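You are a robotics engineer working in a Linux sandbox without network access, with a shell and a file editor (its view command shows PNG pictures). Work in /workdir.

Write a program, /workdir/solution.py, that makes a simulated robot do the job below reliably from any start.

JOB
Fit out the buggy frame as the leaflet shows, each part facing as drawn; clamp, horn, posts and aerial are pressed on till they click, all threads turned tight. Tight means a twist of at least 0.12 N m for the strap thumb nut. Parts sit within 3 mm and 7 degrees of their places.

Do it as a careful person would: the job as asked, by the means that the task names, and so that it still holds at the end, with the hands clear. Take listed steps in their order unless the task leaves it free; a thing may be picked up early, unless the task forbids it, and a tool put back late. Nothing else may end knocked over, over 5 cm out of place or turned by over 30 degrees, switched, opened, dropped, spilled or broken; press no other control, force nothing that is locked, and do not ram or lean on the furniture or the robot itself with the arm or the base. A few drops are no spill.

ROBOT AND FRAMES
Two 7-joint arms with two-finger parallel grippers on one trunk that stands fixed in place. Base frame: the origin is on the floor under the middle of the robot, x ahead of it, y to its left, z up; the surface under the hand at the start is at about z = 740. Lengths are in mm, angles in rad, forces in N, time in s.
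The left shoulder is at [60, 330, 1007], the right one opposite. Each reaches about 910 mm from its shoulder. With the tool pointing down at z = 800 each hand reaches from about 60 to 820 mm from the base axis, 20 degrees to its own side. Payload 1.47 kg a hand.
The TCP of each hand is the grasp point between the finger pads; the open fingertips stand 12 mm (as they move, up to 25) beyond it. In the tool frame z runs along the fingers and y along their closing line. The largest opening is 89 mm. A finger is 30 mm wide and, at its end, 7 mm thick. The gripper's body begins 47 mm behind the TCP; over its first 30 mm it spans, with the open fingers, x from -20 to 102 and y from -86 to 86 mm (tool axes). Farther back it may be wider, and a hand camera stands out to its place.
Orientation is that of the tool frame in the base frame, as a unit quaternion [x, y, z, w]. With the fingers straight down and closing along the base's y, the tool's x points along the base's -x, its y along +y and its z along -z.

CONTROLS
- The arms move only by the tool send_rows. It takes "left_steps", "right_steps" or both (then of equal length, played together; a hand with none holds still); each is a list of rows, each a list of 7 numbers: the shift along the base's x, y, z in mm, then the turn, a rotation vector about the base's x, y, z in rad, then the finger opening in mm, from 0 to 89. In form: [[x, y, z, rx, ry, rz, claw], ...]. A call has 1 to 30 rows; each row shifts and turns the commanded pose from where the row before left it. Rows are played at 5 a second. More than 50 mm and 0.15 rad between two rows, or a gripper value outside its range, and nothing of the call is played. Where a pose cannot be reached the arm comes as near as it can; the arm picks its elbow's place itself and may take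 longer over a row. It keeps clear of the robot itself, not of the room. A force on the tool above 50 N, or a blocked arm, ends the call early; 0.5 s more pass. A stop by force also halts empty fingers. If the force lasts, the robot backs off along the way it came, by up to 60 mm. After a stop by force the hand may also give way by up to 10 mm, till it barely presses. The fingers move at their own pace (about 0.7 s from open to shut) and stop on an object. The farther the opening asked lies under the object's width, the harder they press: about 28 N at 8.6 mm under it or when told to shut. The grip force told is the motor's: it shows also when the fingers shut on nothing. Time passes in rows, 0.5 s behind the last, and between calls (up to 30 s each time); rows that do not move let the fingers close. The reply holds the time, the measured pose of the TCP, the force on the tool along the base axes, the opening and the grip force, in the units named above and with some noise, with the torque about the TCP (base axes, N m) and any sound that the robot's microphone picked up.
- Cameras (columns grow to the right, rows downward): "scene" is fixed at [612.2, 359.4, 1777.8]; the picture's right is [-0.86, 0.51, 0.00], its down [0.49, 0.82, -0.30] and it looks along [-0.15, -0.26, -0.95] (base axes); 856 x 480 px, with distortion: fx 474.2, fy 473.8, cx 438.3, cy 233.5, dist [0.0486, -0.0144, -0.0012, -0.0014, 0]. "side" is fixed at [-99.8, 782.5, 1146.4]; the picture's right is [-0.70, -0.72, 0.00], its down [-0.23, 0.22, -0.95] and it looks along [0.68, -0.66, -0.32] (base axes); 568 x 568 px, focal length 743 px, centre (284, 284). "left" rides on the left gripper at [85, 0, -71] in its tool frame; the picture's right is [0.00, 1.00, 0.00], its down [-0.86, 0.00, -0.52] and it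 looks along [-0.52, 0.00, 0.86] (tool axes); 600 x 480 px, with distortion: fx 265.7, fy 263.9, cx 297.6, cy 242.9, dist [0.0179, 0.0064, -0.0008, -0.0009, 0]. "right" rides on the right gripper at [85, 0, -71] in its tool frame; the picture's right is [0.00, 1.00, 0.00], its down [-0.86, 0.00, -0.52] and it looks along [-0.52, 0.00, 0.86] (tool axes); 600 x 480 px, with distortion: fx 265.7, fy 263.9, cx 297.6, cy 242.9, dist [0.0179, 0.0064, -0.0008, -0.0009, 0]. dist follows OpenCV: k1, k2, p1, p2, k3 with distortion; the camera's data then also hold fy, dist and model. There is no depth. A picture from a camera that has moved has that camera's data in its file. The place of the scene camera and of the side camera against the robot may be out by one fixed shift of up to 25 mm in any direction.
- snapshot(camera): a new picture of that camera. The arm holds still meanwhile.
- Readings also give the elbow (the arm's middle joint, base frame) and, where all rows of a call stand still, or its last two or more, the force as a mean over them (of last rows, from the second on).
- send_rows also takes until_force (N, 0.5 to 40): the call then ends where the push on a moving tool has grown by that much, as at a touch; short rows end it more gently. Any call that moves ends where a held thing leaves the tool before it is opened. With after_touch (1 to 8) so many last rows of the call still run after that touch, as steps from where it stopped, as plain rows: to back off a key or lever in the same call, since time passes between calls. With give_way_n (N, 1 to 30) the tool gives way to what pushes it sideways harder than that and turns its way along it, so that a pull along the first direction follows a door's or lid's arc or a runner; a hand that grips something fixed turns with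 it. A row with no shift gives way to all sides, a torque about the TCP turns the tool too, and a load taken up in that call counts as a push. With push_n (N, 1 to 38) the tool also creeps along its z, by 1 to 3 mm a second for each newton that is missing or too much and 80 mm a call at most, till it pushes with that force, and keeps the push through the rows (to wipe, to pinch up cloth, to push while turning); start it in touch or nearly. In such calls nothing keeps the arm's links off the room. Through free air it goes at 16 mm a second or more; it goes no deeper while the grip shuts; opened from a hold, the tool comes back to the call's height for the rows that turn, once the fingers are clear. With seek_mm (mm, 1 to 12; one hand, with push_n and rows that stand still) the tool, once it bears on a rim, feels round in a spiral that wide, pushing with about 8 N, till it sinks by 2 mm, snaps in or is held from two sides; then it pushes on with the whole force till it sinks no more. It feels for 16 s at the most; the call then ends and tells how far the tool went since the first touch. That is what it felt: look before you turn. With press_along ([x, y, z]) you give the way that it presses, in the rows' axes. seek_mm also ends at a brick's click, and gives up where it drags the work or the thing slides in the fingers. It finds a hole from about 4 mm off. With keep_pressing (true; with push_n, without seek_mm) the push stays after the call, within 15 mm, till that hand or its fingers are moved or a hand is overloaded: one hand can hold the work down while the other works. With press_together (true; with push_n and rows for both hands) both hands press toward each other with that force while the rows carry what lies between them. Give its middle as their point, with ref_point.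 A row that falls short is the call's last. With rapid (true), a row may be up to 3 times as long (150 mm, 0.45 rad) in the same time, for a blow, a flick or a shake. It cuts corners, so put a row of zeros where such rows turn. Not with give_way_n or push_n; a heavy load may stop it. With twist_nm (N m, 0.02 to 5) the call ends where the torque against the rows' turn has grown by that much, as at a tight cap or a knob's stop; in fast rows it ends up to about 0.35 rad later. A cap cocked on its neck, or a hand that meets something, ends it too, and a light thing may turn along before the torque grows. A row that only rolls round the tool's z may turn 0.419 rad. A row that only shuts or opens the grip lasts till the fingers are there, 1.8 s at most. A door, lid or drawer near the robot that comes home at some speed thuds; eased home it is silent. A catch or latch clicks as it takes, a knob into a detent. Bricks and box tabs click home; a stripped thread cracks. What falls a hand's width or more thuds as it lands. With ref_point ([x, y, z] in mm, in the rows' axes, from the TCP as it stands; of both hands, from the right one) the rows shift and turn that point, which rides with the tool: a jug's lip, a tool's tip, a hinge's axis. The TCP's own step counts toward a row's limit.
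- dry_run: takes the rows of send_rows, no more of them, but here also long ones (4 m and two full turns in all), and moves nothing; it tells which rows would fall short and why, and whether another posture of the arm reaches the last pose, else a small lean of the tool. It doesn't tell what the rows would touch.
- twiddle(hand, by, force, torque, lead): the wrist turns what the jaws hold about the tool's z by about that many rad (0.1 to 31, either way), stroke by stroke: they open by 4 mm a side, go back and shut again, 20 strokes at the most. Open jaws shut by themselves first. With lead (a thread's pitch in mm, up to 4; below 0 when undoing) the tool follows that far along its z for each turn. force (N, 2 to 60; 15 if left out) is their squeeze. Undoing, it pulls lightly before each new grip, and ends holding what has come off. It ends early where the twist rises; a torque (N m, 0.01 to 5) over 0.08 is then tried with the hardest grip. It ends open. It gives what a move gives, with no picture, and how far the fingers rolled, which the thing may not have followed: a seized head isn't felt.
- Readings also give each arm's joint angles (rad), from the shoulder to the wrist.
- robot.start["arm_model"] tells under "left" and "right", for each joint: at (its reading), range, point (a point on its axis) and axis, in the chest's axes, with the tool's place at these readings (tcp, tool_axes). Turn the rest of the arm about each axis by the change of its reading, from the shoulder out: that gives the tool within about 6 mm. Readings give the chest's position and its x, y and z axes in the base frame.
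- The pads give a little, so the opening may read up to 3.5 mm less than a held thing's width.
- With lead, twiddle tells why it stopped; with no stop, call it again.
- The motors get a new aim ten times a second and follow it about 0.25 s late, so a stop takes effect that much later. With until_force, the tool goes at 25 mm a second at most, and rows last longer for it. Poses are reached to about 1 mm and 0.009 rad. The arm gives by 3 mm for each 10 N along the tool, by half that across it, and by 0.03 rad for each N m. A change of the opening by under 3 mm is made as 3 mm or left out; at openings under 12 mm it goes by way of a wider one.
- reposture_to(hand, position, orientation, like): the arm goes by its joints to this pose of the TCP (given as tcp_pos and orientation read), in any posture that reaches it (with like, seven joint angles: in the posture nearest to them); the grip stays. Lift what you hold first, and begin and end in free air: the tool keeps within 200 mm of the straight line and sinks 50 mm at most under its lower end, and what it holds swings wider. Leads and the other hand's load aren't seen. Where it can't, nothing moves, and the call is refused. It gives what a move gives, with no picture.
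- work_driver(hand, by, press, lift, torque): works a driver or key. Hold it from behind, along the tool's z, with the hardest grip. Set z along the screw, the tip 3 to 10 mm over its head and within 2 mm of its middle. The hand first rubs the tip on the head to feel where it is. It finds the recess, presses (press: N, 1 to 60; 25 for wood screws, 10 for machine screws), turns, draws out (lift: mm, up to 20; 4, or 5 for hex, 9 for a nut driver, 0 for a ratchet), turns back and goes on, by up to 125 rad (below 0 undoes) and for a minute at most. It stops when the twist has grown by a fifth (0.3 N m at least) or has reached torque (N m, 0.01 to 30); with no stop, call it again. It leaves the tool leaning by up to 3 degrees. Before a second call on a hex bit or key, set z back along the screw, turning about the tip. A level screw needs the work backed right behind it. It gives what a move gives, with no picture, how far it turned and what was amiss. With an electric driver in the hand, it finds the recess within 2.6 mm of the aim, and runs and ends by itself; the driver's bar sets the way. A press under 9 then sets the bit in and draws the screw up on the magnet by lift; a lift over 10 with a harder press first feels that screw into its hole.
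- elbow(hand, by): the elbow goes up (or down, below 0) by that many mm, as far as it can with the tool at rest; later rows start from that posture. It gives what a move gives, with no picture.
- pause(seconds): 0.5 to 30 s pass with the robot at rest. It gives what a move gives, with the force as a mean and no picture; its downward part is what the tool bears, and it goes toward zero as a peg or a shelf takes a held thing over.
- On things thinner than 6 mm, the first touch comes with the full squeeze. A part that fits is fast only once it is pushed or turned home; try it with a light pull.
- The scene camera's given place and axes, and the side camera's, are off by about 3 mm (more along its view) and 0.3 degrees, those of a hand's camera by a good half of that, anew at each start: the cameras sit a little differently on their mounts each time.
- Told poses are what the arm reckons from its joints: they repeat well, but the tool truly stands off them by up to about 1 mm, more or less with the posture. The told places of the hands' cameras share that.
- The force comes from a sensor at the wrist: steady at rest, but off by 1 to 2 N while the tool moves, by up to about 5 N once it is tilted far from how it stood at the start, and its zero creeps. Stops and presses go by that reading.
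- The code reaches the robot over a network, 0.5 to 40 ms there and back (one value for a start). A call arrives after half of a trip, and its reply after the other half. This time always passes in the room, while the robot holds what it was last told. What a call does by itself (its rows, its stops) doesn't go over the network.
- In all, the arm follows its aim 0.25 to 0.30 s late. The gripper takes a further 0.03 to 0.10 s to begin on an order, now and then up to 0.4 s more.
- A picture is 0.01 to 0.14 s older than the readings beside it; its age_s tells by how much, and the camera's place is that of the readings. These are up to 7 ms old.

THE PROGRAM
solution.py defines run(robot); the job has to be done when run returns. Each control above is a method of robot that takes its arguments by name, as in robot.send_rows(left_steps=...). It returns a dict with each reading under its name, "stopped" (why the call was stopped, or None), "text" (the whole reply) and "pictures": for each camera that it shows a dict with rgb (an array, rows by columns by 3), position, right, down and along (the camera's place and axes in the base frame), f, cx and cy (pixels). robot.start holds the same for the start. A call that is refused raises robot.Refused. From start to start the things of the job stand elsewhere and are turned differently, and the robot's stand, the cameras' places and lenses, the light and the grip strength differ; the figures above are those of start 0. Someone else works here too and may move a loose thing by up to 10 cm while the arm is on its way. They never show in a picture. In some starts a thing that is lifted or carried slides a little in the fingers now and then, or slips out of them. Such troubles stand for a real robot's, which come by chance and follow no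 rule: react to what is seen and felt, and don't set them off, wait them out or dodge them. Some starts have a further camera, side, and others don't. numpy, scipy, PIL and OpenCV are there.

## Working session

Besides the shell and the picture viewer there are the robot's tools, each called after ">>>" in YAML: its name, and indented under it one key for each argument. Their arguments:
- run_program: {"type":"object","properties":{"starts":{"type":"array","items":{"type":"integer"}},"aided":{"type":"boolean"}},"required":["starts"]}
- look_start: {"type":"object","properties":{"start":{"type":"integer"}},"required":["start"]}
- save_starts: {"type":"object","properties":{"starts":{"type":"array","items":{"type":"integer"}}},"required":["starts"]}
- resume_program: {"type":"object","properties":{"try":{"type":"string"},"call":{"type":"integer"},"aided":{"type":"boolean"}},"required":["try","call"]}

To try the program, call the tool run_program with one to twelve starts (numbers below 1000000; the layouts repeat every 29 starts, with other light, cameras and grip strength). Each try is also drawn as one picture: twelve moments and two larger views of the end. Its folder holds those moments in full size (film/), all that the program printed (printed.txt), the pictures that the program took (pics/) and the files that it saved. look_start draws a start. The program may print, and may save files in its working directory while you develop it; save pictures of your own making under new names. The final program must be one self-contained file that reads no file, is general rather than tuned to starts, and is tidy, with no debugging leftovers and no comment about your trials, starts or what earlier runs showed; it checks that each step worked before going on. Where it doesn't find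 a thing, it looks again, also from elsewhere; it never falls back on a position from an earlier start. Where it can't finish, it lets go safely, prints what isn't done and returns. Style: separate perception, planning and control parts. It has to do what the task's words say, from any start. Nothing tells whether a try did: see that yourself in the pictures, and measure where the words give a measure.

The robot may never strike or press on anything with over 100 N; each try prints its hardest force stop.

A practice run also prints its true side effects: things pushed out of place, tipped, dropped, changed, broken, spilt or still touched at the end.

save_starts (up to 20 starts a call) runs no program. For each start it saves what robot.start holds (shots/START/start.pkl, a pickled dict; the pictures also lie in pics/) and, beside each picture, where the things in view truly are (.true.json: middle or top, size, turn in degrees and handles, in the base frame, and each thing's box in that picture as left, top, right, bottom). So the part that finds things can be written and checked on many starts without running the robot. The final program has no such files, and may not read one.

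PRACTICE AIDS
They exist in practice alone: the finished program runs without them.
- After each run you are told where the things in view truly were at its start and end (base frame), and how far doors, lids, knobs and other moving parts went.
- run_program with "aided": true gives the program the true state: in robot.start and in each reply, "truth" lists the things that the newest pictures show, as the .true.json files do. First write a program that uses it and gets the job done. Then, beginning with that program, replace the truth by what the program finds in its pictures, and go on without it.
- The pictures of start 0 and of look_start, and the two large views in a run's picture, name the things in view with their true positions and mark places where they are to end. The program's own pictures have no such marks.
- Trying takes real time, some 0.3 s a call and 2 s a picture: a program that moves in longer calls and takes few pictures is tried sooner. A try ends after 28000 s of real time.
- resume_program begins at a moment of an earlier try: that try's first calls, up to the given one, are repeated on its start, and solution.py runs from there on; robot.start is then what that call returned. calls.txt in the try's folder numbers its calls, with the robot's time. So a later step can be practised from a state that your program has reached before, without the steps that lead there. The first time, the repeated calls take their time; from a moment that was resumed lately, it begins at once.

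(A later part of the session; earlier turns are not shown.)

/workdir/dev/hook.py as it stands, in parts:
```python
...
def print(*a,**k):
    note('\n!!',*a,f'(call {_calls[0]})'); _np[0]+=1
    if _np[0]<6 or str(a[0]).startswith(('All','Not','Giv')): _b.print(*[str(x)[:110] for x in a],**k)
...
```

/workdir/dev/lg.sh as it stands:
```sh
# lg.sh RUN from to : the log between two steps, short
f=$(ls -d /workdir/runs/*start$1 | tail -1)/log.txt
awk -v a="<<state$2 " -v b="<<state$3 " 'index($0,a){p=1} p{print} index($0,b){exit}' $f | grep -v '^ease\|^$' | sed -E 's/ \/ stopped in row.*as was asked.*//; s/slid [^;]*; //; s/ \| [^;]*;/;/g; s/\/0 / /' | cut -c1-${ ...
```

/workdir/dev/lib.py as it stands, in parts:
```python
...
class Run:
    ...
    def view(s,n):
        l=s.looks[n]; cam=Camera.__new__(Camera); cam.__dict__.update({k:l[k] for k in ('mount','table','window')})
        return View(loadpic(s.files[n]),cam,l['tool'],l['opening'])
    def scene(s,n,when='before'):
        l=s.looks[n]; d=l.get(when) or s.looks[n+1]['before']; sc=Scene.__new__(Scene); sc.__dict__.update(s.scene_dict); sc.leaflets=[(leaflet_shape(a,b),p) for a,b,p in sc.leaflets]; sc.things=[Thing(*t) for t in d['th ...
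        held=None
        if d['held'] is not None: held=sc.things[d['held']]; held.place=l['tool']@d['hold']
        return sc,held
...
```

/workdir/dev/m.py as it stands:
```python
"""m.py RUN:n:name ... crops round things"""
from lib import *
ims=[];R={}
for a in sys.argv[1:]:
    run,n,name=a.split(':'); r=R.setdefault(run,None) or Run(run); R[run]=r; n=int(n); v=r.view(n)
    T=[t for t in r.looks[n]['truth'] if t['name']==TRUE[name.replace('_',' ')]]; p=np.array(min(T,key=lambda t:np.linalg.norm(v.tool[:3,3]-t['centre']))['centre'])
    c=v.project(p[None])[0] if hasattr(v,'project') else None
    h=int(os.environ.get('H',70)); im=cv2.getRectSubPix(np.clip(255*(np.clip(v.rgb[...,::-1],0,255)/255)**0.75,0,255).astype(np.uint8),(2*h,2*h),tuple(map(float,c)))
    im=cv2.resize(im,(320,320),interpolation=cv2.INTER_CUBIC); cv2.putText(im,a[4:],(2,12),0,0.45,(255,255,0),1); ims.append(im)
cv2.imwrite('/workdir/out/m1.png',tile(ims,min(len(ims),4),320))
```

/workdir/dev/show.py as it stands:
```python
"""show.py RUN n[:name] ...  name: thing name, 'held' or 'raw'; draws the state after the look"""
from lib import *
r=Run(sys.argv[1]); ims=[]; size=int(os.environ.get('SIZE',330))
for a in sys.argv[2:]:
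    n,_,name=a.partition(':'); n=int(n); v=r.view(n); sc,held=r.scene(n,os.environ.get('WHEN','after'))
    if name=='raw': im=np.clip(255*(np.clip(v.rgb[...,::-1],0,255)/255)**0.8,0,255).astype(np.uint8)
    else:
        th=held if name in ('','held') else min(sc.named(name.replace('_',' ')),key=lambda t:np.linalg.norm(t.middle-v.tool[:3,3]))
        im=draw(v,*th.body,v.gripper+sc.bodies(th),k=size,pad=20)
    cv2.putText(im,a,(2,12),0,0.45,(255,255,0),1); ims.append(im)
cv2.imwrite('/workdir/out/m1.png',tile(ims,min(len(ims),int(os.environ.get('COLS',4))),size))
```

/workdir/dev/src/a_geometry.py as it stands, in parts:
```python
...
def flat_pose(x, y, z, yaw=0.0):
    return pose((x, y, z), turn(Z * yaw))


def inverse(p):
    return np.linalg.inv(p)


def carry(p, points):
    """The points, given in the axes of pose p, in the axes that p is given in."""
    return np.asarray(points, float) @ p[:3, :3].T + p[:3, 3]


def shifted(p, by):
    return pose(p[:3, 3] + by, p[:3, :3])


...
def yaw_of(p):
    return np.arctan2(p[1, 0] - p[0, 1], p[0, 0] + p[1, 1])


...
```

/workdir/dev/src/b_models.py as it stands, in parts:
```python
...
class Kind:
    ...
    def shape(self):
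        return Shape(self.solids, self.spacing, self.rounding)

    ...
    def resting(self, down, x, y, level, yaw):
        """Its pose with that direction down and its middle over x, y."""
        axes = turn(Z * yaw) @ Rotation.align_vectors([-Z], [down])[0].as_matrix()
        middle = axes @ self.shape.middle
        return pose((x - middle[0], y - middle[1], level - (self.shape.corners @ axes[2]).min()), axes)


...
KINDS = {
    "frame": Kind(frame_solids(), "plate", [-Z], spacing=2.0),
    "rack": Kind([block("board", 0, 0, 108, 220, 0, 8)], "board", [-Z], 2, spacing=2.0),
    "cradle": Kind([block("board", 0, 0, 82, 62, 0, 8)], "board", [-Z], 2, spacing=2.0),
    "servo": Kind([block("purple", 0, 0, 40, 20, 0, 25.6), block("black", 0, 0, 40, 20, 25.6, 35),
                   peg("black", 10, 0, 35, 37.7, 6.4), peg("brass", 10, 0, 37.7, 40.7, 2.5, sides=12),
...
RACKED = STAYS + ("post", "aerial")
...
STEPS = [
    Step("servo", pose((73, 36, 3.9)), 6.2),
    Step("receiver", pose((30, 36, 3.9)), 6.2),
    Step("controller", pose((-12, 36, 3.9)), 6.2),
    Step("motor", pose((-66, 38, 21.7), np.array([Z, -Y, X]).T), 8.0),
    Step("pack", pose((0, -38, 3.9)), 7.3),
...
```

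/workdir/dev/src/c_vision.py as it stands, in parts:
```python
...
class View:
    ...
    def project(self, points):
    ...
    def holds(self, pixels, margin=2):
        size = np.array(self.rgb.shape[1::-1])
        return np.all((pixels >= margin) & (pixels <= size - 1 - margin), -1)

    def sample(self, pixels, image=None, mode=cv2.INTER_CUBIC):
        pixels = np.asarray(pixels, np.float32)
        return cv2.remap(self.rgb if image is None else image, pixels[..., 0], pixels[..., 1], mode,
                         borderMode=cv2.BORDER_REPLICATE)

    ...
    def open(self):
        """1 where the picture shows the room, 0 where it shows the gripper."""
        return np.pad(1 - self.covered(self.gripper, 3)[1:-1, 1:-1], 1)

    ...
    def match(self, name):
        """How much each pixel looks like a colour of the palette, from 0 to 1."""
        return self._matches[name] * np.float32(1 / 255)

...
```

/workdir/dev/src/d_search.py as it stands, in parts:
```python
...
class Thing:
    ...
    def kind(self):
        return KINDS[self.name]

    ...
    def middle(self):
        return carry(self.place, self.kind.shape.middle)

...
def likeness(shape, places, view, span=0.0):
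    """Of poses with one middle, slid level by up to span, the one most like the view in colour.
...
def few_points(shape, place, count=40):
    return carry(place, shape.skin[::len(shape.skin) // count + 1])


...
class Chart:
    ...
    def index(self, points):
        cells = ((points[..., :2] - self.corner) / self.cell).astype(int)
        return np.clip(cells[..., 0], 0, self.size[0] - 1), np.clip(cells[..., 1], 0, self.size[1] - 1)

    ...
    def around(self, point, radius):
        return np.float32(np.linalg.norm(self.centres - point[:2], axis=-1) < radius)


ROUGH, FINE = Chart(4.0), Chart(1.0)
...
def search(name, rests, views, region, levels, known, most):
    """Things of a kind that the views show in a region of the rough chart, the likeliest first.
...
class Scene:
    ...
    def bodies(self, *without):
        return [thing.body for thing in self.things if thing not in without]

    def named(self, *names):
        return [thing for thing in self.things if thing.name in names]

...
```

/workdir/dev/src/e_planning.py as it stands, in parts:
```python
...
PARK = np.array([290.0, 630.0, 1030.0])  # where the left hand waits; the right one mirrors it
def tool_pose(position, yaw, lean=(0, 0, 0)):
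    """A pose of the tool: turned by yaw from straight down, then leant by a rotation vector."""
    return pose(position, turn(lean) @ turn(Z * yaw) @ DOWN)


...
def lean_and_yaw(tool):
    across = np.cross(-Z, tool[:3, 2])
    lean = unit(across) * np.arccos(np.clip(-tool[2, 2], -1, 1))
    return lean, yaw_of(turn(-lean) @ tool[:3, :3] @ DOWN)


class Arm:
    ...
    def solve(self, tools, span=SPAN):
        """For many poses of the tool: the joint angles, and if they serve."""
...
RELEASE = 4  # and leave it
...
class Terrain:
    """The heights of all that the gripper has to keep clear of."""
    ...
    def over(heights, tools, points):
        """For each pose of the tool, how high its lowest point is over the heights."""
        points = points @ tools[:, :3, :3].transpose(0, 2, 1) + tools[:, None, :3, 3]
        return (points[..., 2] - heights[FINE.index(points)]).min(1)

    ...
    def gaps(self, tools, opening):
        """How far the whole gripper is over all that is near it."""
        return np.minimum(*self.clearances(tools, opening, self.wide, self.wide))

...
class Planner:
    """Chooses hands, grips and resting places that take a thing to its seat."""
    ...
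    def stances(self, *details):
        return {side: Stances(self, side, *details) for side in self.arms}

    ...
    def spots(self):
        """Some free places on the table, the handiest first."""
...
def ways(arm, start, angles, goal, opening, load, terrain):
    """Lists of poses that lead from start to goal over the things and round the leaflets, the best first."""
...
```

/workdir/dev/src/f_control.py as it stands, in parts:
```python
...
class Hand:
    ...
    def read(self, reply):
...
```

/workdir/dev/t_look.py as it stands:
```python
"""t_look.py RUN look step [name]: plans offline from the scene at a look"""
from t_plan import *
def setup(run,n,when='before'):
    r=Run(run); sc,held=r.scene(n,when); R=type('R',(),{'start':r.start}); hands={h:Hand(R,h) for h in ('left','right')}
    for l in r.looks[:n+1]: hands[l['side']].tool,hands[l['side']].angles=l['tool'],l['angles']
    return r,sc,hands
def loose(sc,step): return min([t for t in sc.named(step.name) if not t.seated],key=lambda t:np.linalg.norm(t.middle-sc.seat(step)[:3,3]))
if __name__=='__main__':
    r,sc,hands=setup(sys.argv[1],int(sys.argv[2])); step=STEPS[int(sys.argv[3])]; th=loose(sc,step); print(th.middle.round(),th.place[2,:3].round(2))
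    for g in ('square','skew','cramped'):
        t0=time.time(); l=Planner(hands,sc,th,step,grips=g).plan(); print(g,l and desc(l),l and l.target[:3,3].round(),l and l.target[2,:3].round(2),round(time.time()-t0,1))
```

View /workdir/out/m1.png

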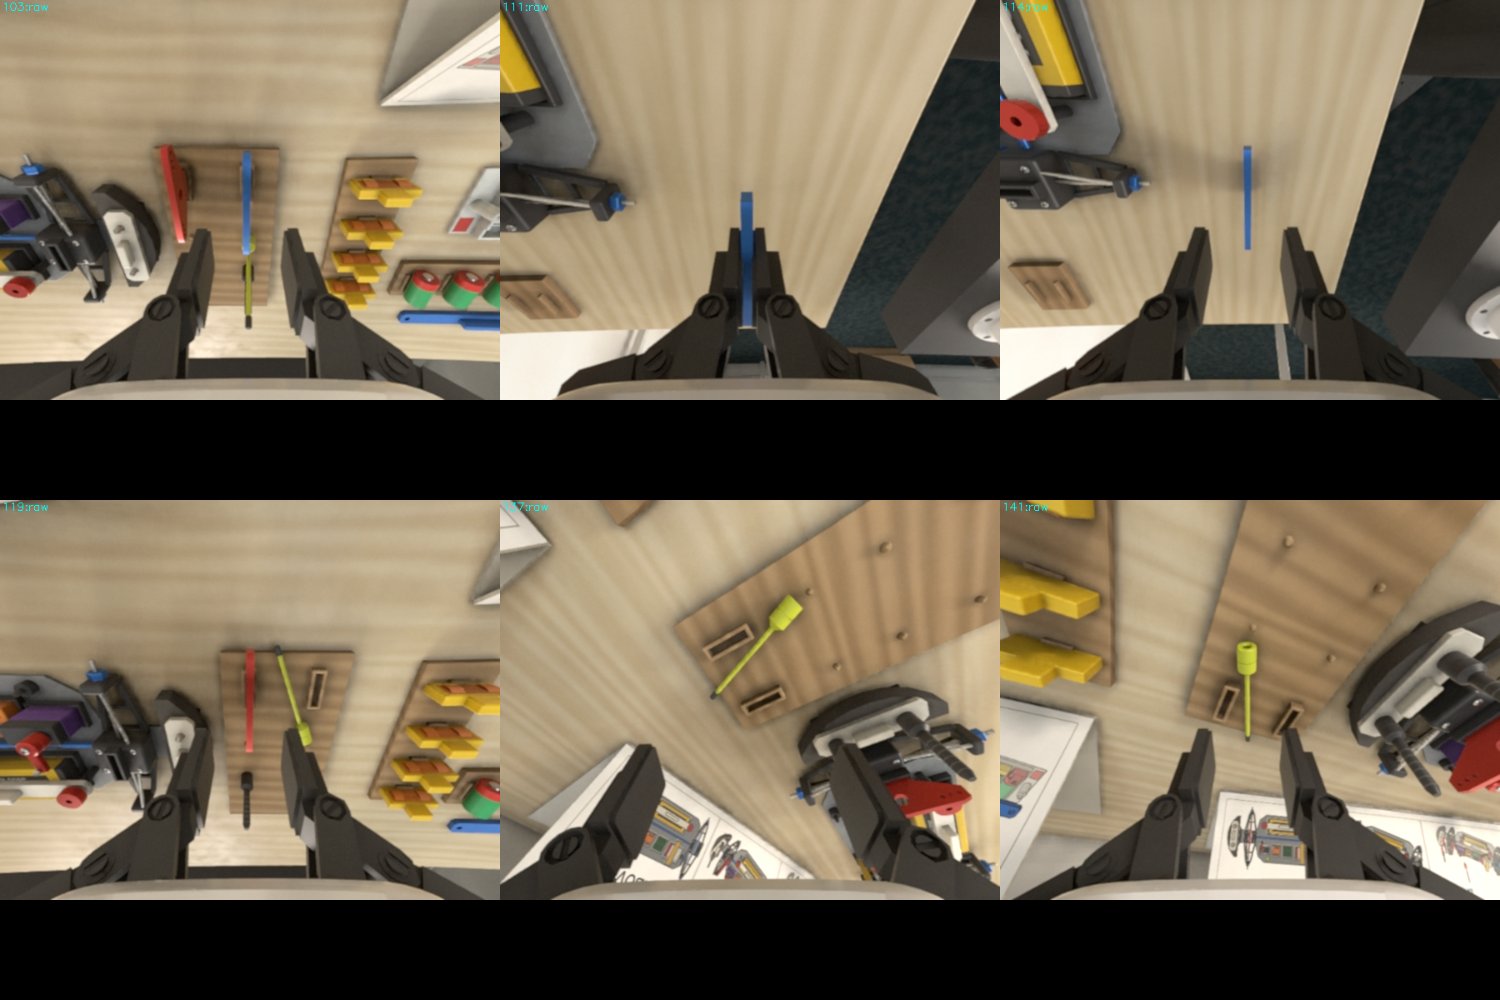

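```bash
cd /workdir; export OMP_NUM_THREADS=1 OPENBLAS_NUM_THREADS=1; SIZE=500 COLS=3 python3 dev/show.py 038_start183 103:aerial 104:raw 105:raw; cat > /tmp/t.py <<'EOF'
import sys; sys.path.insert(0,'/workdir/dev')
from t_look import *
r,sc,hands=setup('038_start183',104,'after')
for n in (103,104,105,106,111): print(n,r.looks[n]['side'],r.looks[n]['tool'][:3,3].round(),np.round(lean_and_yaw(r.looks[n]['tool'])[1],2),r.looks[n]['tool'][:3,2].round(2))
for t in sc.named('aerial','tall stay','post','rack','short stay'): print(t.name,t.place[:3,3].round(1),round(t.score,2))
h=hands['right']; th=sc.things[r.looks[104]['after']['held']]; hold=r.looks[104]['after']['hold']
load=few_points(th.kind.shape,hold,150); ter=Terrain(sc,th)
tools=next(ways(h.arm,h.tool,h.angles,r.looks[105]['tool'],4.8,load,ter))
for t in tools[:14]: print(t[:3,3].round(),round(lean_and_yaw(t)[1],2),ter.gaps(t[None],4.8).round(),ter.over(ter.wide,t[None],load).round())
EOF
timeout 200 python3 /tmp/t.py
```

```text
103 right [ 642. -298.  862.] 3.14 [ 0.  0. -1.]
104 right [ 641. -297.  848.] 3.12 [ 0.  0. -1.]
105 right [583. 135. 858.] -0.03 [ 0.  0. -1.]
106 right [584. 137. 837.] -0.02 [ 0. -0. -1.]
111 right [411. 138. 826.] 1.58 [-0.01  0.1  -0.99]
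rack [ 562.7 -271.1  740. ] 0.71
short stay [ 642.3 -241.8  748.1] 0.88
post [ 529.  -296.9  748.1] 0.76
post [ 529.8 -237.7  748.1] 0.73
aerial [ 577.  -299.3  748.1] 0.72
tall stay [ 640.8 -296.9  793.5] 0.95
[ 641. -297.  873.] 3.12 [100.] [71.]
[ 638. -278.  873.] -3.02 [100.] [71.]
[ 636. -260.  873.] -2.89 [62.] [51.]
[ 633. -241.  873.] -2.75 [62.] [33.]
[ 631. -222.  873.] -2.62 [62.] [41.]
[ 628. -203.  873.] -2.48 [80.] [73.]
[ 626. -184.  873.] -2.34 [71.] [51.]
[ 623. -166.  873.] -2.21 [71.] [44.]
[ 621. -147.  873.] -2.07 [79.] [50.]
[ 618. -128.  873.] -1.94 [77.] [49.]
[ 616. -109.  873.] -1.8 [55.] [35.]
[613. -90. 873.] -1.66 [49.] [22.]
[611. -72. 873.] -1.53 [49.] [22.]
[608. -53. 873.] -1.39 [49.] [24.]
```

View /workdir/out/m1.png

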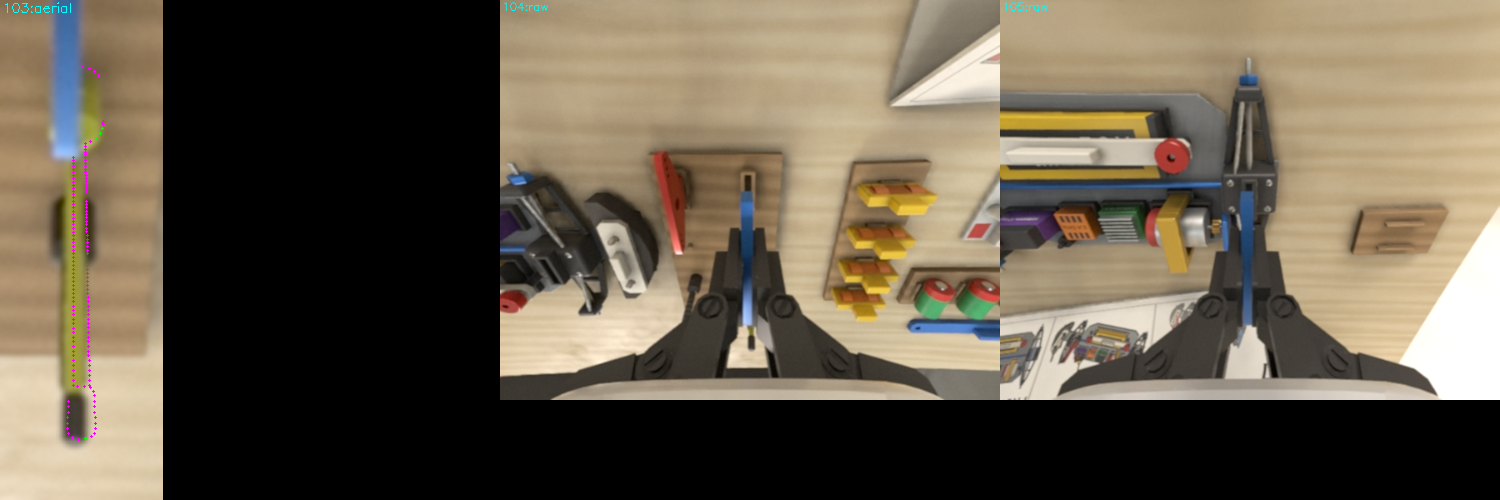

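```bash
cd /workdir; export OMP_NUM_THREADS=1 OPENBLAS_NUM_THREADS=1; cat > /tmp/t.py <<'EOF'
import sys; sys.path.insert(0,'/workdir/dev')
from t_look import *
r,sc,hands=setup('038_start183',119,'before')
for n in range(105,120):
    v=r.view(n); p=v.project(np.array([[577,-299,800.]]))[0]; print(n,r.looks[n]['side'],r.looks[n]['tool'][:3,3].round(),round(lean_and_yaw(r.looks[n]['tool'])[1],2),p.round() if v.holds(p) else '')
h=hands['right']
ter=Terrain(sc)
def show(start,goal,op):
    ang=h.arm.solve(start[None])[0][0]
    tools=next(ways(h.arm,start,ang,goal,op,None,ter))
    for t in tools: print(t[:3,3].round(),round(lean_and_yaw(t)[1],2),ter.gaps(t[None],op).round(),end='; ')
    print()
last=[l for l in r.looks[:119] if l['side']=='right'][-1]['tool']
yaw=-np.clip(-lean_and_yaw(last)[1],0.7,3.0); park=tool_pose(PARK*(1,-1,1),yaw)
show(last,park,89); show(park,r.looks[119]['tool'],89)
EOF
timeout 200 python3 /tmp/t.py; sed -n 660,712p runs/038_start183/calls.txt | awk '{printf "%s:%s:%s ",$1,$2,substr($4,1,4)}'
```

```text
105 right [583. 135. 858.] -0.03 
106 right [584. 137. 837.] -0.02 
107 right [586. 138. 838.] -0.03 
108 right [586. 137. 837.] -0.02 
109 right [586. 137. 859.] -0.03 
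110 right [586. 136. 838.] -0.02 
111 right [411. 138. 826.] 1.58 
112 right [411. 169. 857.] 1.57 
113 left [414. 150. 861.] 0.0 
114 left [410. 145. 855.] 1.56 
115 left [411. 144. 839.] 1.56 
116 left [585. 138. 858.] 3.12 
117 left [583. 138. 837.] 3.12 
118 left [585. 138. 884.] 3.11 
119 right [ 641. -240.  849.] 3.13 [386. 341.]
[405. 131. 865.] 1.47 [113.]; [399.  93. 873.] 1.36 [121.]; [393.  55. 881.] 1.25 [130.]; [388.  17. 890.] 1.14 [138.]; [382. -21. 898.] 1.03 [146.]; [376. -60. 906.] 0.92 [154.]; [370. -98. 914.] 0.82 [163.]; [ 365. -136.  923.] 0.71 [171.]; [ 359. -174.  931.] 0.6 [179.]; [ 353. -212.  939.] 0.49 [188.]; [ 347. -250.  947.] 0.38 [196.]; [ 342. -288.  956.] 0.27 [204.]; [ 336. -326.  964.] 0.17 [212.]; [ 330. -364.  972.] 0.06 [221.]; [ 324. -402.  980.] -0.05 [229.]; [ 319. -440.  989.] -0.16 [237.]; [ 313. -478.  997.] -0.27 [245.]; [ 307. -516. 1005.] -0.38 [254.]; [ 301. -554. 1013.] -0.48 [262.]; [ 296. -592. 1022.] -0.59 [270.]; [ 290. -630. 1030.] -0.7 [278.]; 
[ 303. -616. 1024.] -0.56 [272.]; [ 315. -602. 1017.] -0.43 [265.]; [ 328. -588. 1011.] -0.29 [259.]; [ 340. -574. 1004.] -0.15 [252.]; [ 353. -560.  998.] -0.02 [246.]; [ 365. -546.  991.] 0.12 [240.]; [ 378. -532.  985.] 0.26 [188.]; [ 390. -519.  978.] 0.4 [182.]; [ 403. -505.  972.] 0.53 [175.]; [ 415. -491.  965.] 0.67 [169.]; [ 428. -477.  959.] 0.81 [162.]; [ 441. -463.  953.] 0.94 [156.]; [ 453. -449.  946.] 1.08 [149.]; [ 466. -435.  940.] 1.22 [143.]; [ 478. -421.  933.] 1.35 [136.]; [ 491. -407.  927.] 1.49 [130.]; [ 503. -393.  920.] 1.63 [123.]; [ 516. -379.  914.] 1.76 [117.]; [ 528. -365.  907.] 1.9 [111.]; [ 541. -351.  901.] 2.04 [104.]; [ 553. -337.  894.] 2.18 [38.]; [ 566. -323.  888.] 2.31 [91.]; [ 579. -309.  881.] 2.45 [85.]; [ 591. -296.  875.] 2.59 [77.];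 [ 604. -282.  869.] 2.72 [71.]; [ 616. -268.  862.] 2.86 [65.]; [ 629. -254.  856.] 3.0 [82.]; [ 641. -240.  849.] 3.13 [69.]; 
660:1140.1:send 661:1141.1:paus 662:1141.2:dry_ 663:1147.7:send 664:1149.7:send 665:1149.7:snap 666:1150.7:send 667:1153.6:send 668:1155.3:send 669:1156.4:send 670:1158.0:send 671:1158.1:dry_ 672:1159.2:send 673:1159.2:snap 674:1160.3:dry_ 675:1165.4:send 676:1166.4:elbo 677:1166.5:dry_ 678:1170.2:send 679:1170.2:snap 680:1171.7:dry_ 681:1175.0:send 682:1175.1:snap 683:1176.3:send 684:1179.2:send 685:1180.3:send 686:1181.7:send 687:1182.6:send 688:1182.6:snap 689:1182.8:dry_ 690:1185.9:send 691:1185.9:snap 692:1187.0:send 693:1187.0:snap 694:1188.0:send 695:1189.0:send 696:1189.9:send 697:1192.4:send 698:1194.2:send 699:1195.3:send 700:1196.8:send 701:1196.8:snap 702:1197.7:dry_ 703:1201.5:send 704:1201.7:dry_ 705:1208.0:send 706:1208.0:snap 707:1209.3:send 708:1212.2:send 709:1213.3:send 710:1214.7:send 711:1215.6:send 712:1215.6:snap 
```

```bash
cd /workdir; for f in runs/03[0-5]_*/log.txt runs/02[0-9]_*/log.txt runs/038*/log.txt; do [ -f $f ] && grep -B3 -A1 'slipped out' $f | grep -v '^$' | sed -E 's/ \| [^;]*;/;/g; s/; TRUE.*//' | cut -c1-110 | tr '\n' '~' | sed "s|^|$(echo $f | cut -c6-17) |; s/~--~/\n   /g"; grep -q 'slipped out' $f 2>/dev/null && echo; done | cut -c1-420; ls -d runs/03[0-5]_* runs/02[0-9]_* runs/038* | wc -l
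```

```text
030_start127 == clamp: left w59.6 last False square True cost 14.2 t=354.6 [10, 10] grip 60.0 False~[call 215 send_rows stopped: stopped in row 5 (left hand): the held thing left the tool; the commanded pose is~!! clamp: the clamp slipped out of the fingers (call 215)~#54 hunted clamp [725. 117. 748.] 0.62
   #86 held 0.67/171 -0.2 -0.2 0.1~[call 452 send_rows stopped: stopped in row 5 (left hand): the held thing left the tool; the commanded pose is~!! clamp: the clamp slipped out of the fingers (call 452)~#87 #88 #89 #90 #91 #92 #93 #94 #95 #96 #97 #98 #99 #100 ~
030_start132 == motor: left w36.0 last True square True cost 1.2 t=174.1 [0, 0] grip 35.9 False~[call 101 send_rows stopped: stopped in row 5 (left hand): the held thing left the tool; the commanded pose is~!! motor: the motor slipped out of the fingers (call 101)~#30 hunted motor [477. 290. 758.] 0.64~
033_start137 #99 held 0.60/67 -0.6 -0.1 0.1~[call 396 send_rows stopped: stopped in row 28 (right hand): the held thing left the tool; the commanded pose ~!! nut: the nut slipped out of the fingers (call 396)~#100 hunted nut [390.  38. 751.] 0.8~
033_start143 !! Giving up: the horn could not be fitted. (call 191)~[call 192 send_rows stopped: stopped in row 30 (left hand): the held thing left the tool; the commanded pose i~!! withdrawing: the horn slipped out of the fingers (call 192)~
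038_start175 [call 429 heard thud]~[call 429 send_rows stopped: stopped in row 13 (right hand): the held thing left the tool; the commanded pose ~!! nut: the nut slipped out of the fingers (call 429)~#86 hunted nut [436.  21. 746.] 0.85~
038_start178 == pack: left w46.0 last True square True cost 1.0 t=224.5 [0, 0] grip 46.0 False~weight 3.5 [call 143 send_rows stopped: stopped in row 2 (left hand): the held thing left the tool; the comman~!! pack: the pack slipped out of the fingers (call 143)~#37 hunted pack [445.  90. 751.] 0.82
   weight 0.6 [call 268 heard thud]~[call 268 send_rows stopped: stopped in row 2 (right hand): the held thing left the tool; the commanded pose i~!! clamp: the clamp slipped out of the fingers (call 268)~#60 hunted clamp [341. 216. 748.] 0.69~
038_start179 == clamp: right w59.6 last False square True cost 7.9 t=417.7 [20, 70] grip 59.8 False~weight 1.0 [call 290 send_rows stopped: stopped in row 2 (right hand): the held thing left the tool; the comma~!! clamp: the clamp slipped out of the fingers (call 290)~#66 hunted clamp [417.  60. 748.] 0.76~
038_start182 == controller: right w32.0 last True square True cost 1.3 t=189.9 [0, 0] grip 31.9 False~weight 0.6 [call 113 send_rows stopped: stopped in row 2 (right hand): the held thing left the tool; the comma~!! controller: the controller slipped out of the fingers (call 113)~#28 hunted controller [494. 132. 752.] 0.44~
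77
```

```bash
cd /workdir; export OMP_NUM_THREADS=1 OPENBLAS_NUM_THREADS=1; cat > /tmp/t.py <<'EOF'
import sys; sys.path.insert(0,'/workdir/dev')
from t_look import *
r,sc,hands=setup('038_start181',31,'after')
st=r.looks[31]['after']; th=sc.things[st['held']]; h=hands['left']; h.thing,h.hold,h.width=th,st['hold'],36
print([r.looks[n]['opening'] for n in (29,30,31)],th.middle.round(),th.place[2,:3].round(2),th.down,carry(h.hold,th.kind.shape.middle).round(1))
p=Planner(hands,sc,th,STEPS[3],grips='skew'); print(list(p.spots()))
for spot in p.spots():
    puts=[th.kind.resting(th.down,*spot,sc.level,yaw) for yaw in np.arange(8)*np.pi/4]
    s=p.stances(puts,RELEASE)['left']; print(s.costs.ravel().round(1),[(q@p.grips[0])[:3,2].round(2) for q in puts[:2]])
    break
EOF
timeout 200 python3 /tmp/t.py; SIZE=400 COLS=4 python3 dev/show.py 038_start181 29:raw 31:raw; cp out/m1.png out/a.png; H=90 python3 dev/m.py 038_start180:4:motor 038_start180:5:motor 038_start180:121:motor 038_start180:126:motor; python3 -c "
import cv2,numpy as np
a=cv2.imread('/workdir/out/a.png')[:320];b=cv2.imread('/workdir/out/m1.png');a=np.pad(a,((0,0),(0,b.shape[1]-a.shape[1]),(0,0)));cv2.imwrite('/workdir/out/m1.png',np.vstack([a,b]))"
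```

```text
Traceback (most recent call last):
  File "/tmp/t.py", line 4, in <module>
    st=r.looks[31]['after']; th=sc.things[st['held']]; h=hands['left']; h.thing,h.hold,h.width=th,st['hold'],36
                                ~~~~~~~~~^^^^^^^^^^^^
TypeError: list indices must be integers or slices, not NoneType
```

View /workdir/out/m1.png

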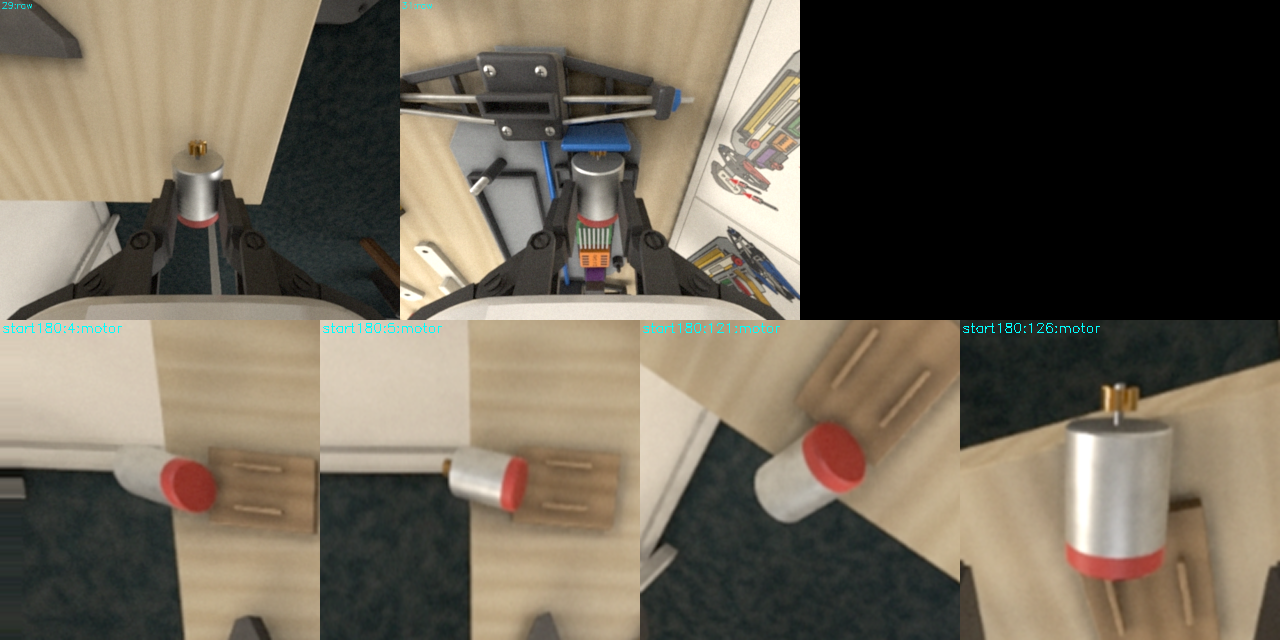

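```bash
cd /workdir; export OMP_NUM_THREADS=1 OPENBLAS_NUM_THREADS=1; cat > /tmp/t.py <<'EOF'
import sys; sys.path.insert(0,'/workdir/dev')
from t_look import *
r,sc,hands=setup('038_start181',31,'before')
st=r.looks[31]['before']; th=sc.things[st['held']]; h=hands['left']; h.thing,h.hold,h.width=th,shifted(st['hold'],15*Z),36; th.place=h.tool@h.hold
print([r.looks[n]['opening'] for n in (29,30,31)],th.middle.round(),th.place[2,:3].round(2),th.down,carry(h.hold,th.kind.shape.middle).round(1))
p=Planner(hands,sc,th,STEPS[3],grips='skew'); print(list(p.spots()))
for spot in p.spots():
    puts=[th.kind.resting(th.down,*spot,sc.level,yaw) for yaw in np.arange(8)*np.pi/4]
    s=p.stances(puts,RELEASE)['left']; print(s.costs.ravel().round(1),[(q@p.grips[0])[:3,2].round(2) for q in puts[:2]])
    break
r=Run('038_start180'); P=np.array([766,420,760.])
sc,_=r.scene(29); print([(t.name,t.middle.round()) for t in sc.named('cradle','frame')], sc.usable[ROUGH.index(P)], sc.top[ROUGH.index(P)],sc.unknown[ROUGH.index(P)])
for n in list(range(12))+list(range(29,41)):
    v=r.view(n); px=v.project(P[None])
    if v.holds(px,10)[0] and v.read(v.open,P[None,None])[0,0]>0.5:
        f=search('motor',KINDS['motor'].rests,[v],ROUGH.around(P,60),np.full(ROUGH.size,740.),sc.bodies(),8)
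        print(n,px.round(),round(np.linalg.norm(v.eye-P)),[(round(t.score,2),t.middle.round()) for t in f[:2]],[round(likeness(f[0].kind.shape,[f[0].place],v)[0],2)] if f else '')
EOF
timeout 300 python3 /tmp/t.py | sed 's/np.float[0-9]*//g; s/array//g'
```

```text
[30.4, 30.4, 30.1] [719. 178. 763.] [-1.    0.01  0.  ] [0. 0. 1.] [ 6.7  0.  31.9]
[([482., 322.]), ([474., 394.]), ([442., 158.]), ([546., 398.]), ([458.,  86.])]
[ inf 10.4  9.5  9.5 10.   9.5  9.5 10.5] [([-1.,  0., -0.]), ([-0.71, -0.71, -0.  ])]
[('frame', ([629.,  31., 759.])), ('cradle', ([759., 356., 744.]))] 1 1 740.0
2 [[134. 255.]] 435 [((0.46), ([777., 419., 758.])), ((0.27), ([753., 426., 758.]))] [(0.46)]
4 [[ 79. 114.]] 494 [((0.54), ([771., 428., 758.]))] [(0.53)]
5 [[283. 115.]] 400 [((0.47), ([770., 422., 758.])), ((0.37), ([764., 424., 758.]))] [(0.46)]
29 [[ 47. 325.]] 430 [((0.59), ([767., 431., 758.]))] [(0.57)]
31 [[ 76. 339.]] 379 [((0.47), ([765., 418., 758.]))] [(0.55)]
35 [[121. 244.]] 304 [((0.39), ([774., 423., 758.])), ((0.3), ([760., 429., 758.]))] [(0.5)]
37 [[260. 237.]] 246 [((0.47), ([765., 421., 758.]))] [(0.51)]
39 [[552. 277.]] 485 [((0.4), ([779., 425., 758.])), ((0.33), ([786., 421., 758.]))] [(0.37)]
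```

```bash
cd /workdir; export OMP_NUM_THREADS=1 OPENBLAS_NUM_THREADS=1; cat > /tmp/t.py <<'EOF'
import sys; sys.path.insert(0,'/workdir/dev')
from lib import *
for d in sorted(glob.glob('/workdir/runs/03[38]_*')):
    st=pickle.load(open(d+'/stateS.pkl','rb')); T=st['things']; rk=[t for t in T if t[0]=='rack']
    if not rk: print(d,'no rack'); continue
    R=rk[0][1]; R=R if R[0,1]>0 else R@flat_pose(0,0,0,np.pi)
    cr=[t for t in T if t[0]=='cradle']; mo=[t for t in T if t[0]=='motor']
    print(d[-3:],round(np.degrees(yaw_of(R))),' '.join(f"{t[0][:2]}{carry(inverse(R),t[1][:3,3])[:2].round().astype(int)}" for t in sorted(T,key=lambda t:t[0]) if t[0] in RACKED),cr and mo and carry(inverse(cr[0][1]),mo[0][1][:3,3]).round())
r=Run('038_start183'); v=r.view(137); sc,_=r.scene(137); R=sc.named('rack')[0].place; R=R if R[0,1]>0 else R@flat_pose(0,0,0,np.pi)
ims=[]
for n in (137,138,141):
  v=r.view(n)
  for z in (8,16):
    g=np.dstack(np.meshgrid(np.arange(-60,60,.5),np.arange(-115,115,.5))); im=v.sample(v.project(carry(R,np.dstack([g,np.full(g.shape[:2],z)]).reshape(-1,3))).reshape(g.shape))
    im=np.clip(im[...,::-1]*1.3,0,255).astype(np.uint8).copy()
    for x in range(-60,60,10):
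        for y in range(-110,115,10): cv2.circle(im,(2*(x+60),2*(y+115)),1,(255,0,0) if x and y else (0,0,255),-1)
    ims.append(im)
cv2.imwrite('/workdir/out/m1.png',np.hstack(ims))
EOF
timeout 300 python3 /tmp/t.py
```

```text
136 -84 ae[28 11] po[ 27 -37] po[-32 -37] sh[-30  76] ta[26 76] [ 59. 157.  18.]
137 -91 ae[30 16] po[-31 -32] po[ 28 -32] sh[-29  79] ta[26 78] [-86. -54.  18.]
138 -90 ae[30 12] po[-30 -36] po[ 30 -37] sh[-30  75] ta[27 75] [ 23. -85.  18.]
139 -90 ae[28 12] po[ 28 -36] po[-32 -36] sh[-30  76] ta[26 76] [ 79. 157.  18.]
140 -76 ae[29 17] po[-32 -31] po[ 28 -30] sh[-29  80] ta[26 83] [ 41. -83.  18.]
141 -91 ae[29 11] po[-31 -38] po[ 28 -37] sh[-30  76] ta[26 75] [-16. 106.  18.]
142 -87 ae[28 12] po[-32 -36] po[ 28 -35] sh[-29  78] ta[26 76] [68. -9. 18.]
143 -93 ae[27 10] po[-33 -38] po[ 27 -38] sh[-30  75] ta[26 74] [71. 48. 18.]
144 -90 ae[27 12] po[-32 -37] po[ 27 -36] sh[-30  78] ta[26 74] [ -62. -161.   18.]
160 -89 ae[28 11] po[ 29 -37] po[-32 -37] sh[-30  75] ta[26 76] [ -6. -92.  18.]
174 -87 ae[28 19] po[-32 -32] po[ 28 -30] sh[-31  83] ta[26 83] [39. 93. 18.]
175 -92 ae[29 11] po[ 28 -37] po[-31 -37] sh[-29  75] ta[27 76] [  33. -182.   18.]
176 -94 ae[28 16] po[-32 -32] po[ 30 -33] sh[-30  80] ta[26 80] [ -49. -189.   18.]
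177 -86 ae[29 10] po[ 29 -38] po[-32 -36] sh[-29  75] ta[27 76] [ -9. 155.  18.]
178 -89 ae[28 12] po[-32 -36] po[ 27 -36] sh[-30  76] ta[25 76] [-111.  717.   18.]
179 -90 ae[29 12] po[-32 -36] po[ 28 -35] sh[-30  76] ta[26 76] [-46. 161.  18.]
180 -89 ae[29 12] po[-32 -36] po[ 28 -36] sh[-30  77] ta[26 77] []
181 -90 ae[28 11] po[ 28 -37] po[-32 -36] sh[-30  76] ta[26 80] [ 30. 275.  18.]
182 -89 ae[30 13] po[-32 -36] po[ 28 -36] sh[-29  76] ta[26 75] [ 42. 223.  18.]
183 -91 ae[28 15] po[ 26 -33] po[-33 -33] sh[-31  79] ta[25 78] [ -50. -113.   18.]
```

View /workdir/out/m1.png

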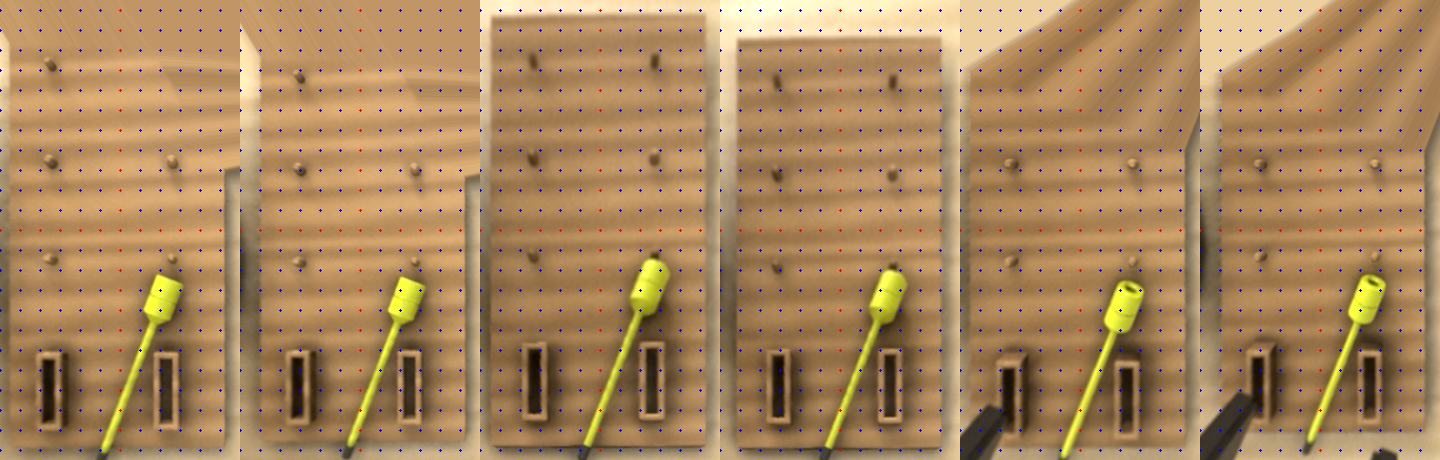

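```bash
cd /workdir; python3 - <<'EOF'
import re,glob,collections,numpy as np
D=collections.defaultdict(list)
for f in glob.glob('runs/03[38]_*/log.txt'):
    name=None
    for l in open(f):
        m=re.match(r'== ([a-z ]+):',l)
        if m: name=m.group(1)
        for m in re.finditer(r'held (\d\.\d+)/',l): D[name].append(float(m.group(1)))
for k,v in D.items(): print(k,len(v),np.sort(v)[:6],np.median(v))
EOF
echo; W=170 bash dev/lg.sh 176 4 5 | grep -v '^over' | head -30;  grep -B4 'moved in the' runs/038_start17[68]/log.txt runs/038_start182/log.txt | grep 'held\|!!' | cut -c10-220
```

```text
servo 67 [0.46 0.52 0.53 0.54 0.54 0.56] 0.67
receiver 63 [0.44 0.49 0.53 0.53 0.56 0.57] 0.78
controller 68 [0.39 0.53 0.6  0.63 0.64 0.67] 0.75
motor 102 [0.05 0.07 0.27 0.32 0.34 0.34] 0.645
pack 61 [0.72 0.73 0.74 0.75 0.75 0.76] 0.84
horn 132 [0.29 0.33 0.33 0.34 0.48 0.49] 0.71
clamp 120 [0.31 0.36 0.37 0.41 0.42 0.43] 0.68
buffer 66 [0.57 0.58 0.61 0.62 0.62 0.63] 0.78
strap 62 [0.62 0.63 0.63 0.68 0.69 0.69] 0.81
brace 59 [0.31 0.32 0.46 0.52 0.52 0.6 ] 0.76
nut 162 [0.39 0.43 0.44 0.44 0.45 0.45] 0.81
tall stay 74 [0.53 0.55 0.56 0.57 0.59 0.59] 0.95
short stay 54 [0.57 0.73 0.85 0.9  0.92 0.92] 0.99
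post 119 [0.35 0.35 0.36 0.43 0.43 0.52] 0.89
aerial 59 [0.22 0.25 0.41 0.51 0.53 0.57] 0.77

<<state4 call 145 clock 230.2 real 300 cpu 37>>
#39 lying 0.84 0.7 -1.1 -0.1; TRUE [-0.5  0.3  0.5] tilt 90/90 yaw 178.0/-101
== horn: right w31.8 last False square True cost 11.8 t=239.4 [0, 67] grip 32.0 False
weight 0.1 #40 held 0.79/71 -0.6 0.1 0.0; TRUE [-0.7  0.3 -0.3] tilt 90/90 yaw 178.0/-101
#41 held 0.83/71 -0.0 0.0 0.0; TRUE [-1.1 -0.   0.3] tilt 23/23 yaw -120.0/-120
put True [ 0.2 -0.8 -0.4]
#42 #43 rests 0.83 [ 0. -0.  1.] TRUE [-0.8 -0.5 -0.3] tilt 0 yaw -121.0/-121
#44 lying 0.78 0.0 0.6 -0.0; TRUE [-0.8 -1.1 -0.3] tilt 0/0 yaw -121.0/-122
== horn: right w13.9 last True square True cost 1.1 t=272.4 [0, 0] grip 14.0 False
weight 0.1 #45 held 0.57/51 -0.2 0.5 -0.0; TRUE [-0.3  0.1 -0.4] tilt 0 yaw -121.0/-121
#46 frame 0.47/532 -0.1 1.5 0.0; held 0.58/50 0.2 -0.2 0.0; TRUE [ 0.5 -0.4  0.2] tilt 1/2 yaw -89.0/-90
#47 frame 0.43/512 0.1 0.1 -0.0; held 0.59/54 -0.1 -0.6 -0.0; TRUE [-0.  -0.5  1.1] tilt 1/1 yaw -90.0/-90
#48 frame 0.41/501 -0.2 -0.3 0.0; held 0.58/52 0.1 0.5 -0.0; TRUE [-0.4 -0.4  0.2] tilt 2/1 yaw -90.0/-90
#49 frame 0.43/507 0.3 0.3 -0.0; held 0.57/53 -0.1 -0.0 -0.0; TRUE [-0.1  0.3  0.6] tilt 2 yaw -90.0/-90
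(4N -0.1) (9N -0.2) press [ 0.3  0.  -0.2] [-2.1, -2.3, 9.3] False
#50 frame 0.55/583 0.0 -0.1 -0.2; seated 0.79 0.1 -0.8 -0.0; TRUE [ 0.1 -0.7  0.3] tilt 0/0 yaw -81.0/-83
#51 seated 0.78 0.2 -0.9 0.0; TRUE [ 0.  -0.6  0.3] tilt 0/0 yaw -81.0/-82
#52 frame 0.72/524 0.4 -0.3 0.5; TRUE [ 0.  -0.6  0.3] tilt 0 yaw -81.0/-82
!! horn: the horn is not home (call 201)
#53 #54 studied 0.82 0.1 -0.2 0.1; TRUE [-0.1 -0.3  0.2] tilt 0/0 yaw -81.0/-81
#55 lying 0.70 0.2 -0.1 0.0; TRUE [-0.3 -0.2  0.2] tilt 0/0 yaw -81.0/-80
== horn: right w13.9 last True square True cost 1.6 t=316.0 [0, 0] grip 14.0 False
weight -0.2 #56 held 0.92/52 -0.7 0.4 -0.0; TRUE [ 0.5  0.7 -0.1] tilt 0/2 yaw -79.0/-80
#57 frame 0.48/523 -0.3 0.0 -0.1; held 0.67/51 0.1 -0.1 -0.0; TRUE [ 0.1 -0.6 -0.2] tilt 2/1 yaw -90.0/-90
#58 frame 0.39/507 0.2 -0.3 -0.0; held 0.56/52 -0.0 -0.6 -0.0; TRUE [ 0.2 -0.8  0.7] tilt 1/1 yaw -90.0/-91
#59 frame 0.41/514 -0.1 -0.3 -0.0; held 0.53/51 -0.1 0.6 -0.0; TRUE [-0.2  0.   0.3] tilt 2/1 yaw -89.0/-90
(5N -0.1) (9N -0.1) press [ 0.6  0.1 -0.1] [-2.0, -0.5, 9.2] False
#60 frame 0.51/587 -0.2 0.3 0.1; seated 0.77 -0.0 -0.5 0.0; TRUE [-0.7 -0.5 -0.1] tilt 6/0 yaw -84.0/-85
#61 seated 0.78 0.0 -0.9 0.0; TRUE [-0.8 -0.2 -0.1] tilt 6/8 yaw -84.0/-84
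#62 frame 0.71/528 0.5 -0.1 0.3; TRUE [-0.8 -0.2 -0.1] tilt 6/8 yaw -84.0/-84
start176/log.txt-weight 0.2 #84 held 0.87/229 -0.3 -0.0 0.0 | 0.1 0.5 -0.0; TRUE [-0.2 -1.2 -0.7] tilt 0/0 yaw 173.0/173
start176/log.txt-#85 frame 0.63/406 -0.3 1.0 0.6 | 0.0 -0.0 -0.1; held 0.84/180 -0.0 -0.0 3.8 | -0.0 -0.2 0.0; TRUE [-0.2 -1.4 -0.9] tilt 0/0 yaw -90.0/-90
start176/log.txt:!! buffer: the buffer moved in the fingers (call 383)
start178/log.txt-weight 0.1 #76 held 0.85/230 -0.8 -0.0 -0.2 | -0.0 -0.7 -0.3; TRUE [-1.   0.2  0.3] tilt 1/1 yaw -95.0/-95
start178/log.txt-#77 frame 0.80/367 -0.9 -0.9 -0.3 | -0.0 0.1 0.1; held 0.77/191 -0.0 0.0 5.7 | -0.1 0.1 0.3; TRUE [-0.1 -0.4 -0.2] tilt 0/0 yaw -90.0/-90
start178/log.txt:!! buffer: the buffer moved in the fingers (call 360)
start178/log.txt-weight 0.7 #115 held 0.87/52 0.5 0.0 11.8 | -0.0 -1.4 -0.1; TRUE [ 0.2 -0.4 -3. ] tilt 0/1 yaw -89.0/91
start178/log.txt:!! tall stay: the tall stay moved in the fingers (call 535)
start178/log.txt-weight 0.2 #126 held 0.84/32 -0.8 -0.1 -0.0 | -0.0 0.6 -0.0; TRUE [1.  0.  0.8] tilt 0/1 yaw -89.0/0
start178/log.txt-#127 frame 0.61/49 0.2 0.2 0.1 | 0.0 0.0 -0.3; held 0.35/20 -0.3 -0.1 6.9 | -0.1 -0.6 0.0; TRUE [-0.7 -2.   7.1] tilt 0/0 yaw -177.0/-88
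start178/log.txt:!! post: the post moved in the fingers (call 590)
start178/log.txt-weight 0.7 #157 held 0.60/124 0.5 -0.3 -0.0 | -0.0 0.1 -0.1; 
start178/log.txt-#158 frame 0.66/384 0.5 -0.5 0.4 | 0.1 0.0 -0.3; held 0.79/144 -1.1 0.2 3.7 | -0.1 -2.2 0.0; 
start178/log.txt:!! aerial: the aerial moved in the fingers (call 756)
start182/log.txt-weight 0.5 #35 held 0.53/296 1.7 -0.1 6.2 | 0.5 -0.5 0.1; TRUE [-1.7  0.5  1.2] tilt 122/117 yaw 5.0/-175
start182/log.txt:!! controller: the controller moved in the fingers (call 143)
start182/log.txt-weight 0.2 #121 held 0.96/54 0.3 -0.0 -0.0 | -0.1 0.6 -0.1; TRUE [ 0.7 -0.5  0.2] tilt 0/1 yaw -89.0/-89
start182/log.txt-#122 frame 0.59/390 -0.0 0.3 -0.3 | 0.0 -0.1 -0.1; held 0.93/54 0.3 -0.0 4.8 | 0.2 -0.3 0.0; TRUE [ 0.2 -0.8 -0.3] tilt 1/0 yaw -90.0/-90
start182/log.txt:!! tall stay: the tall stay moved in the fingers (call 617)
```

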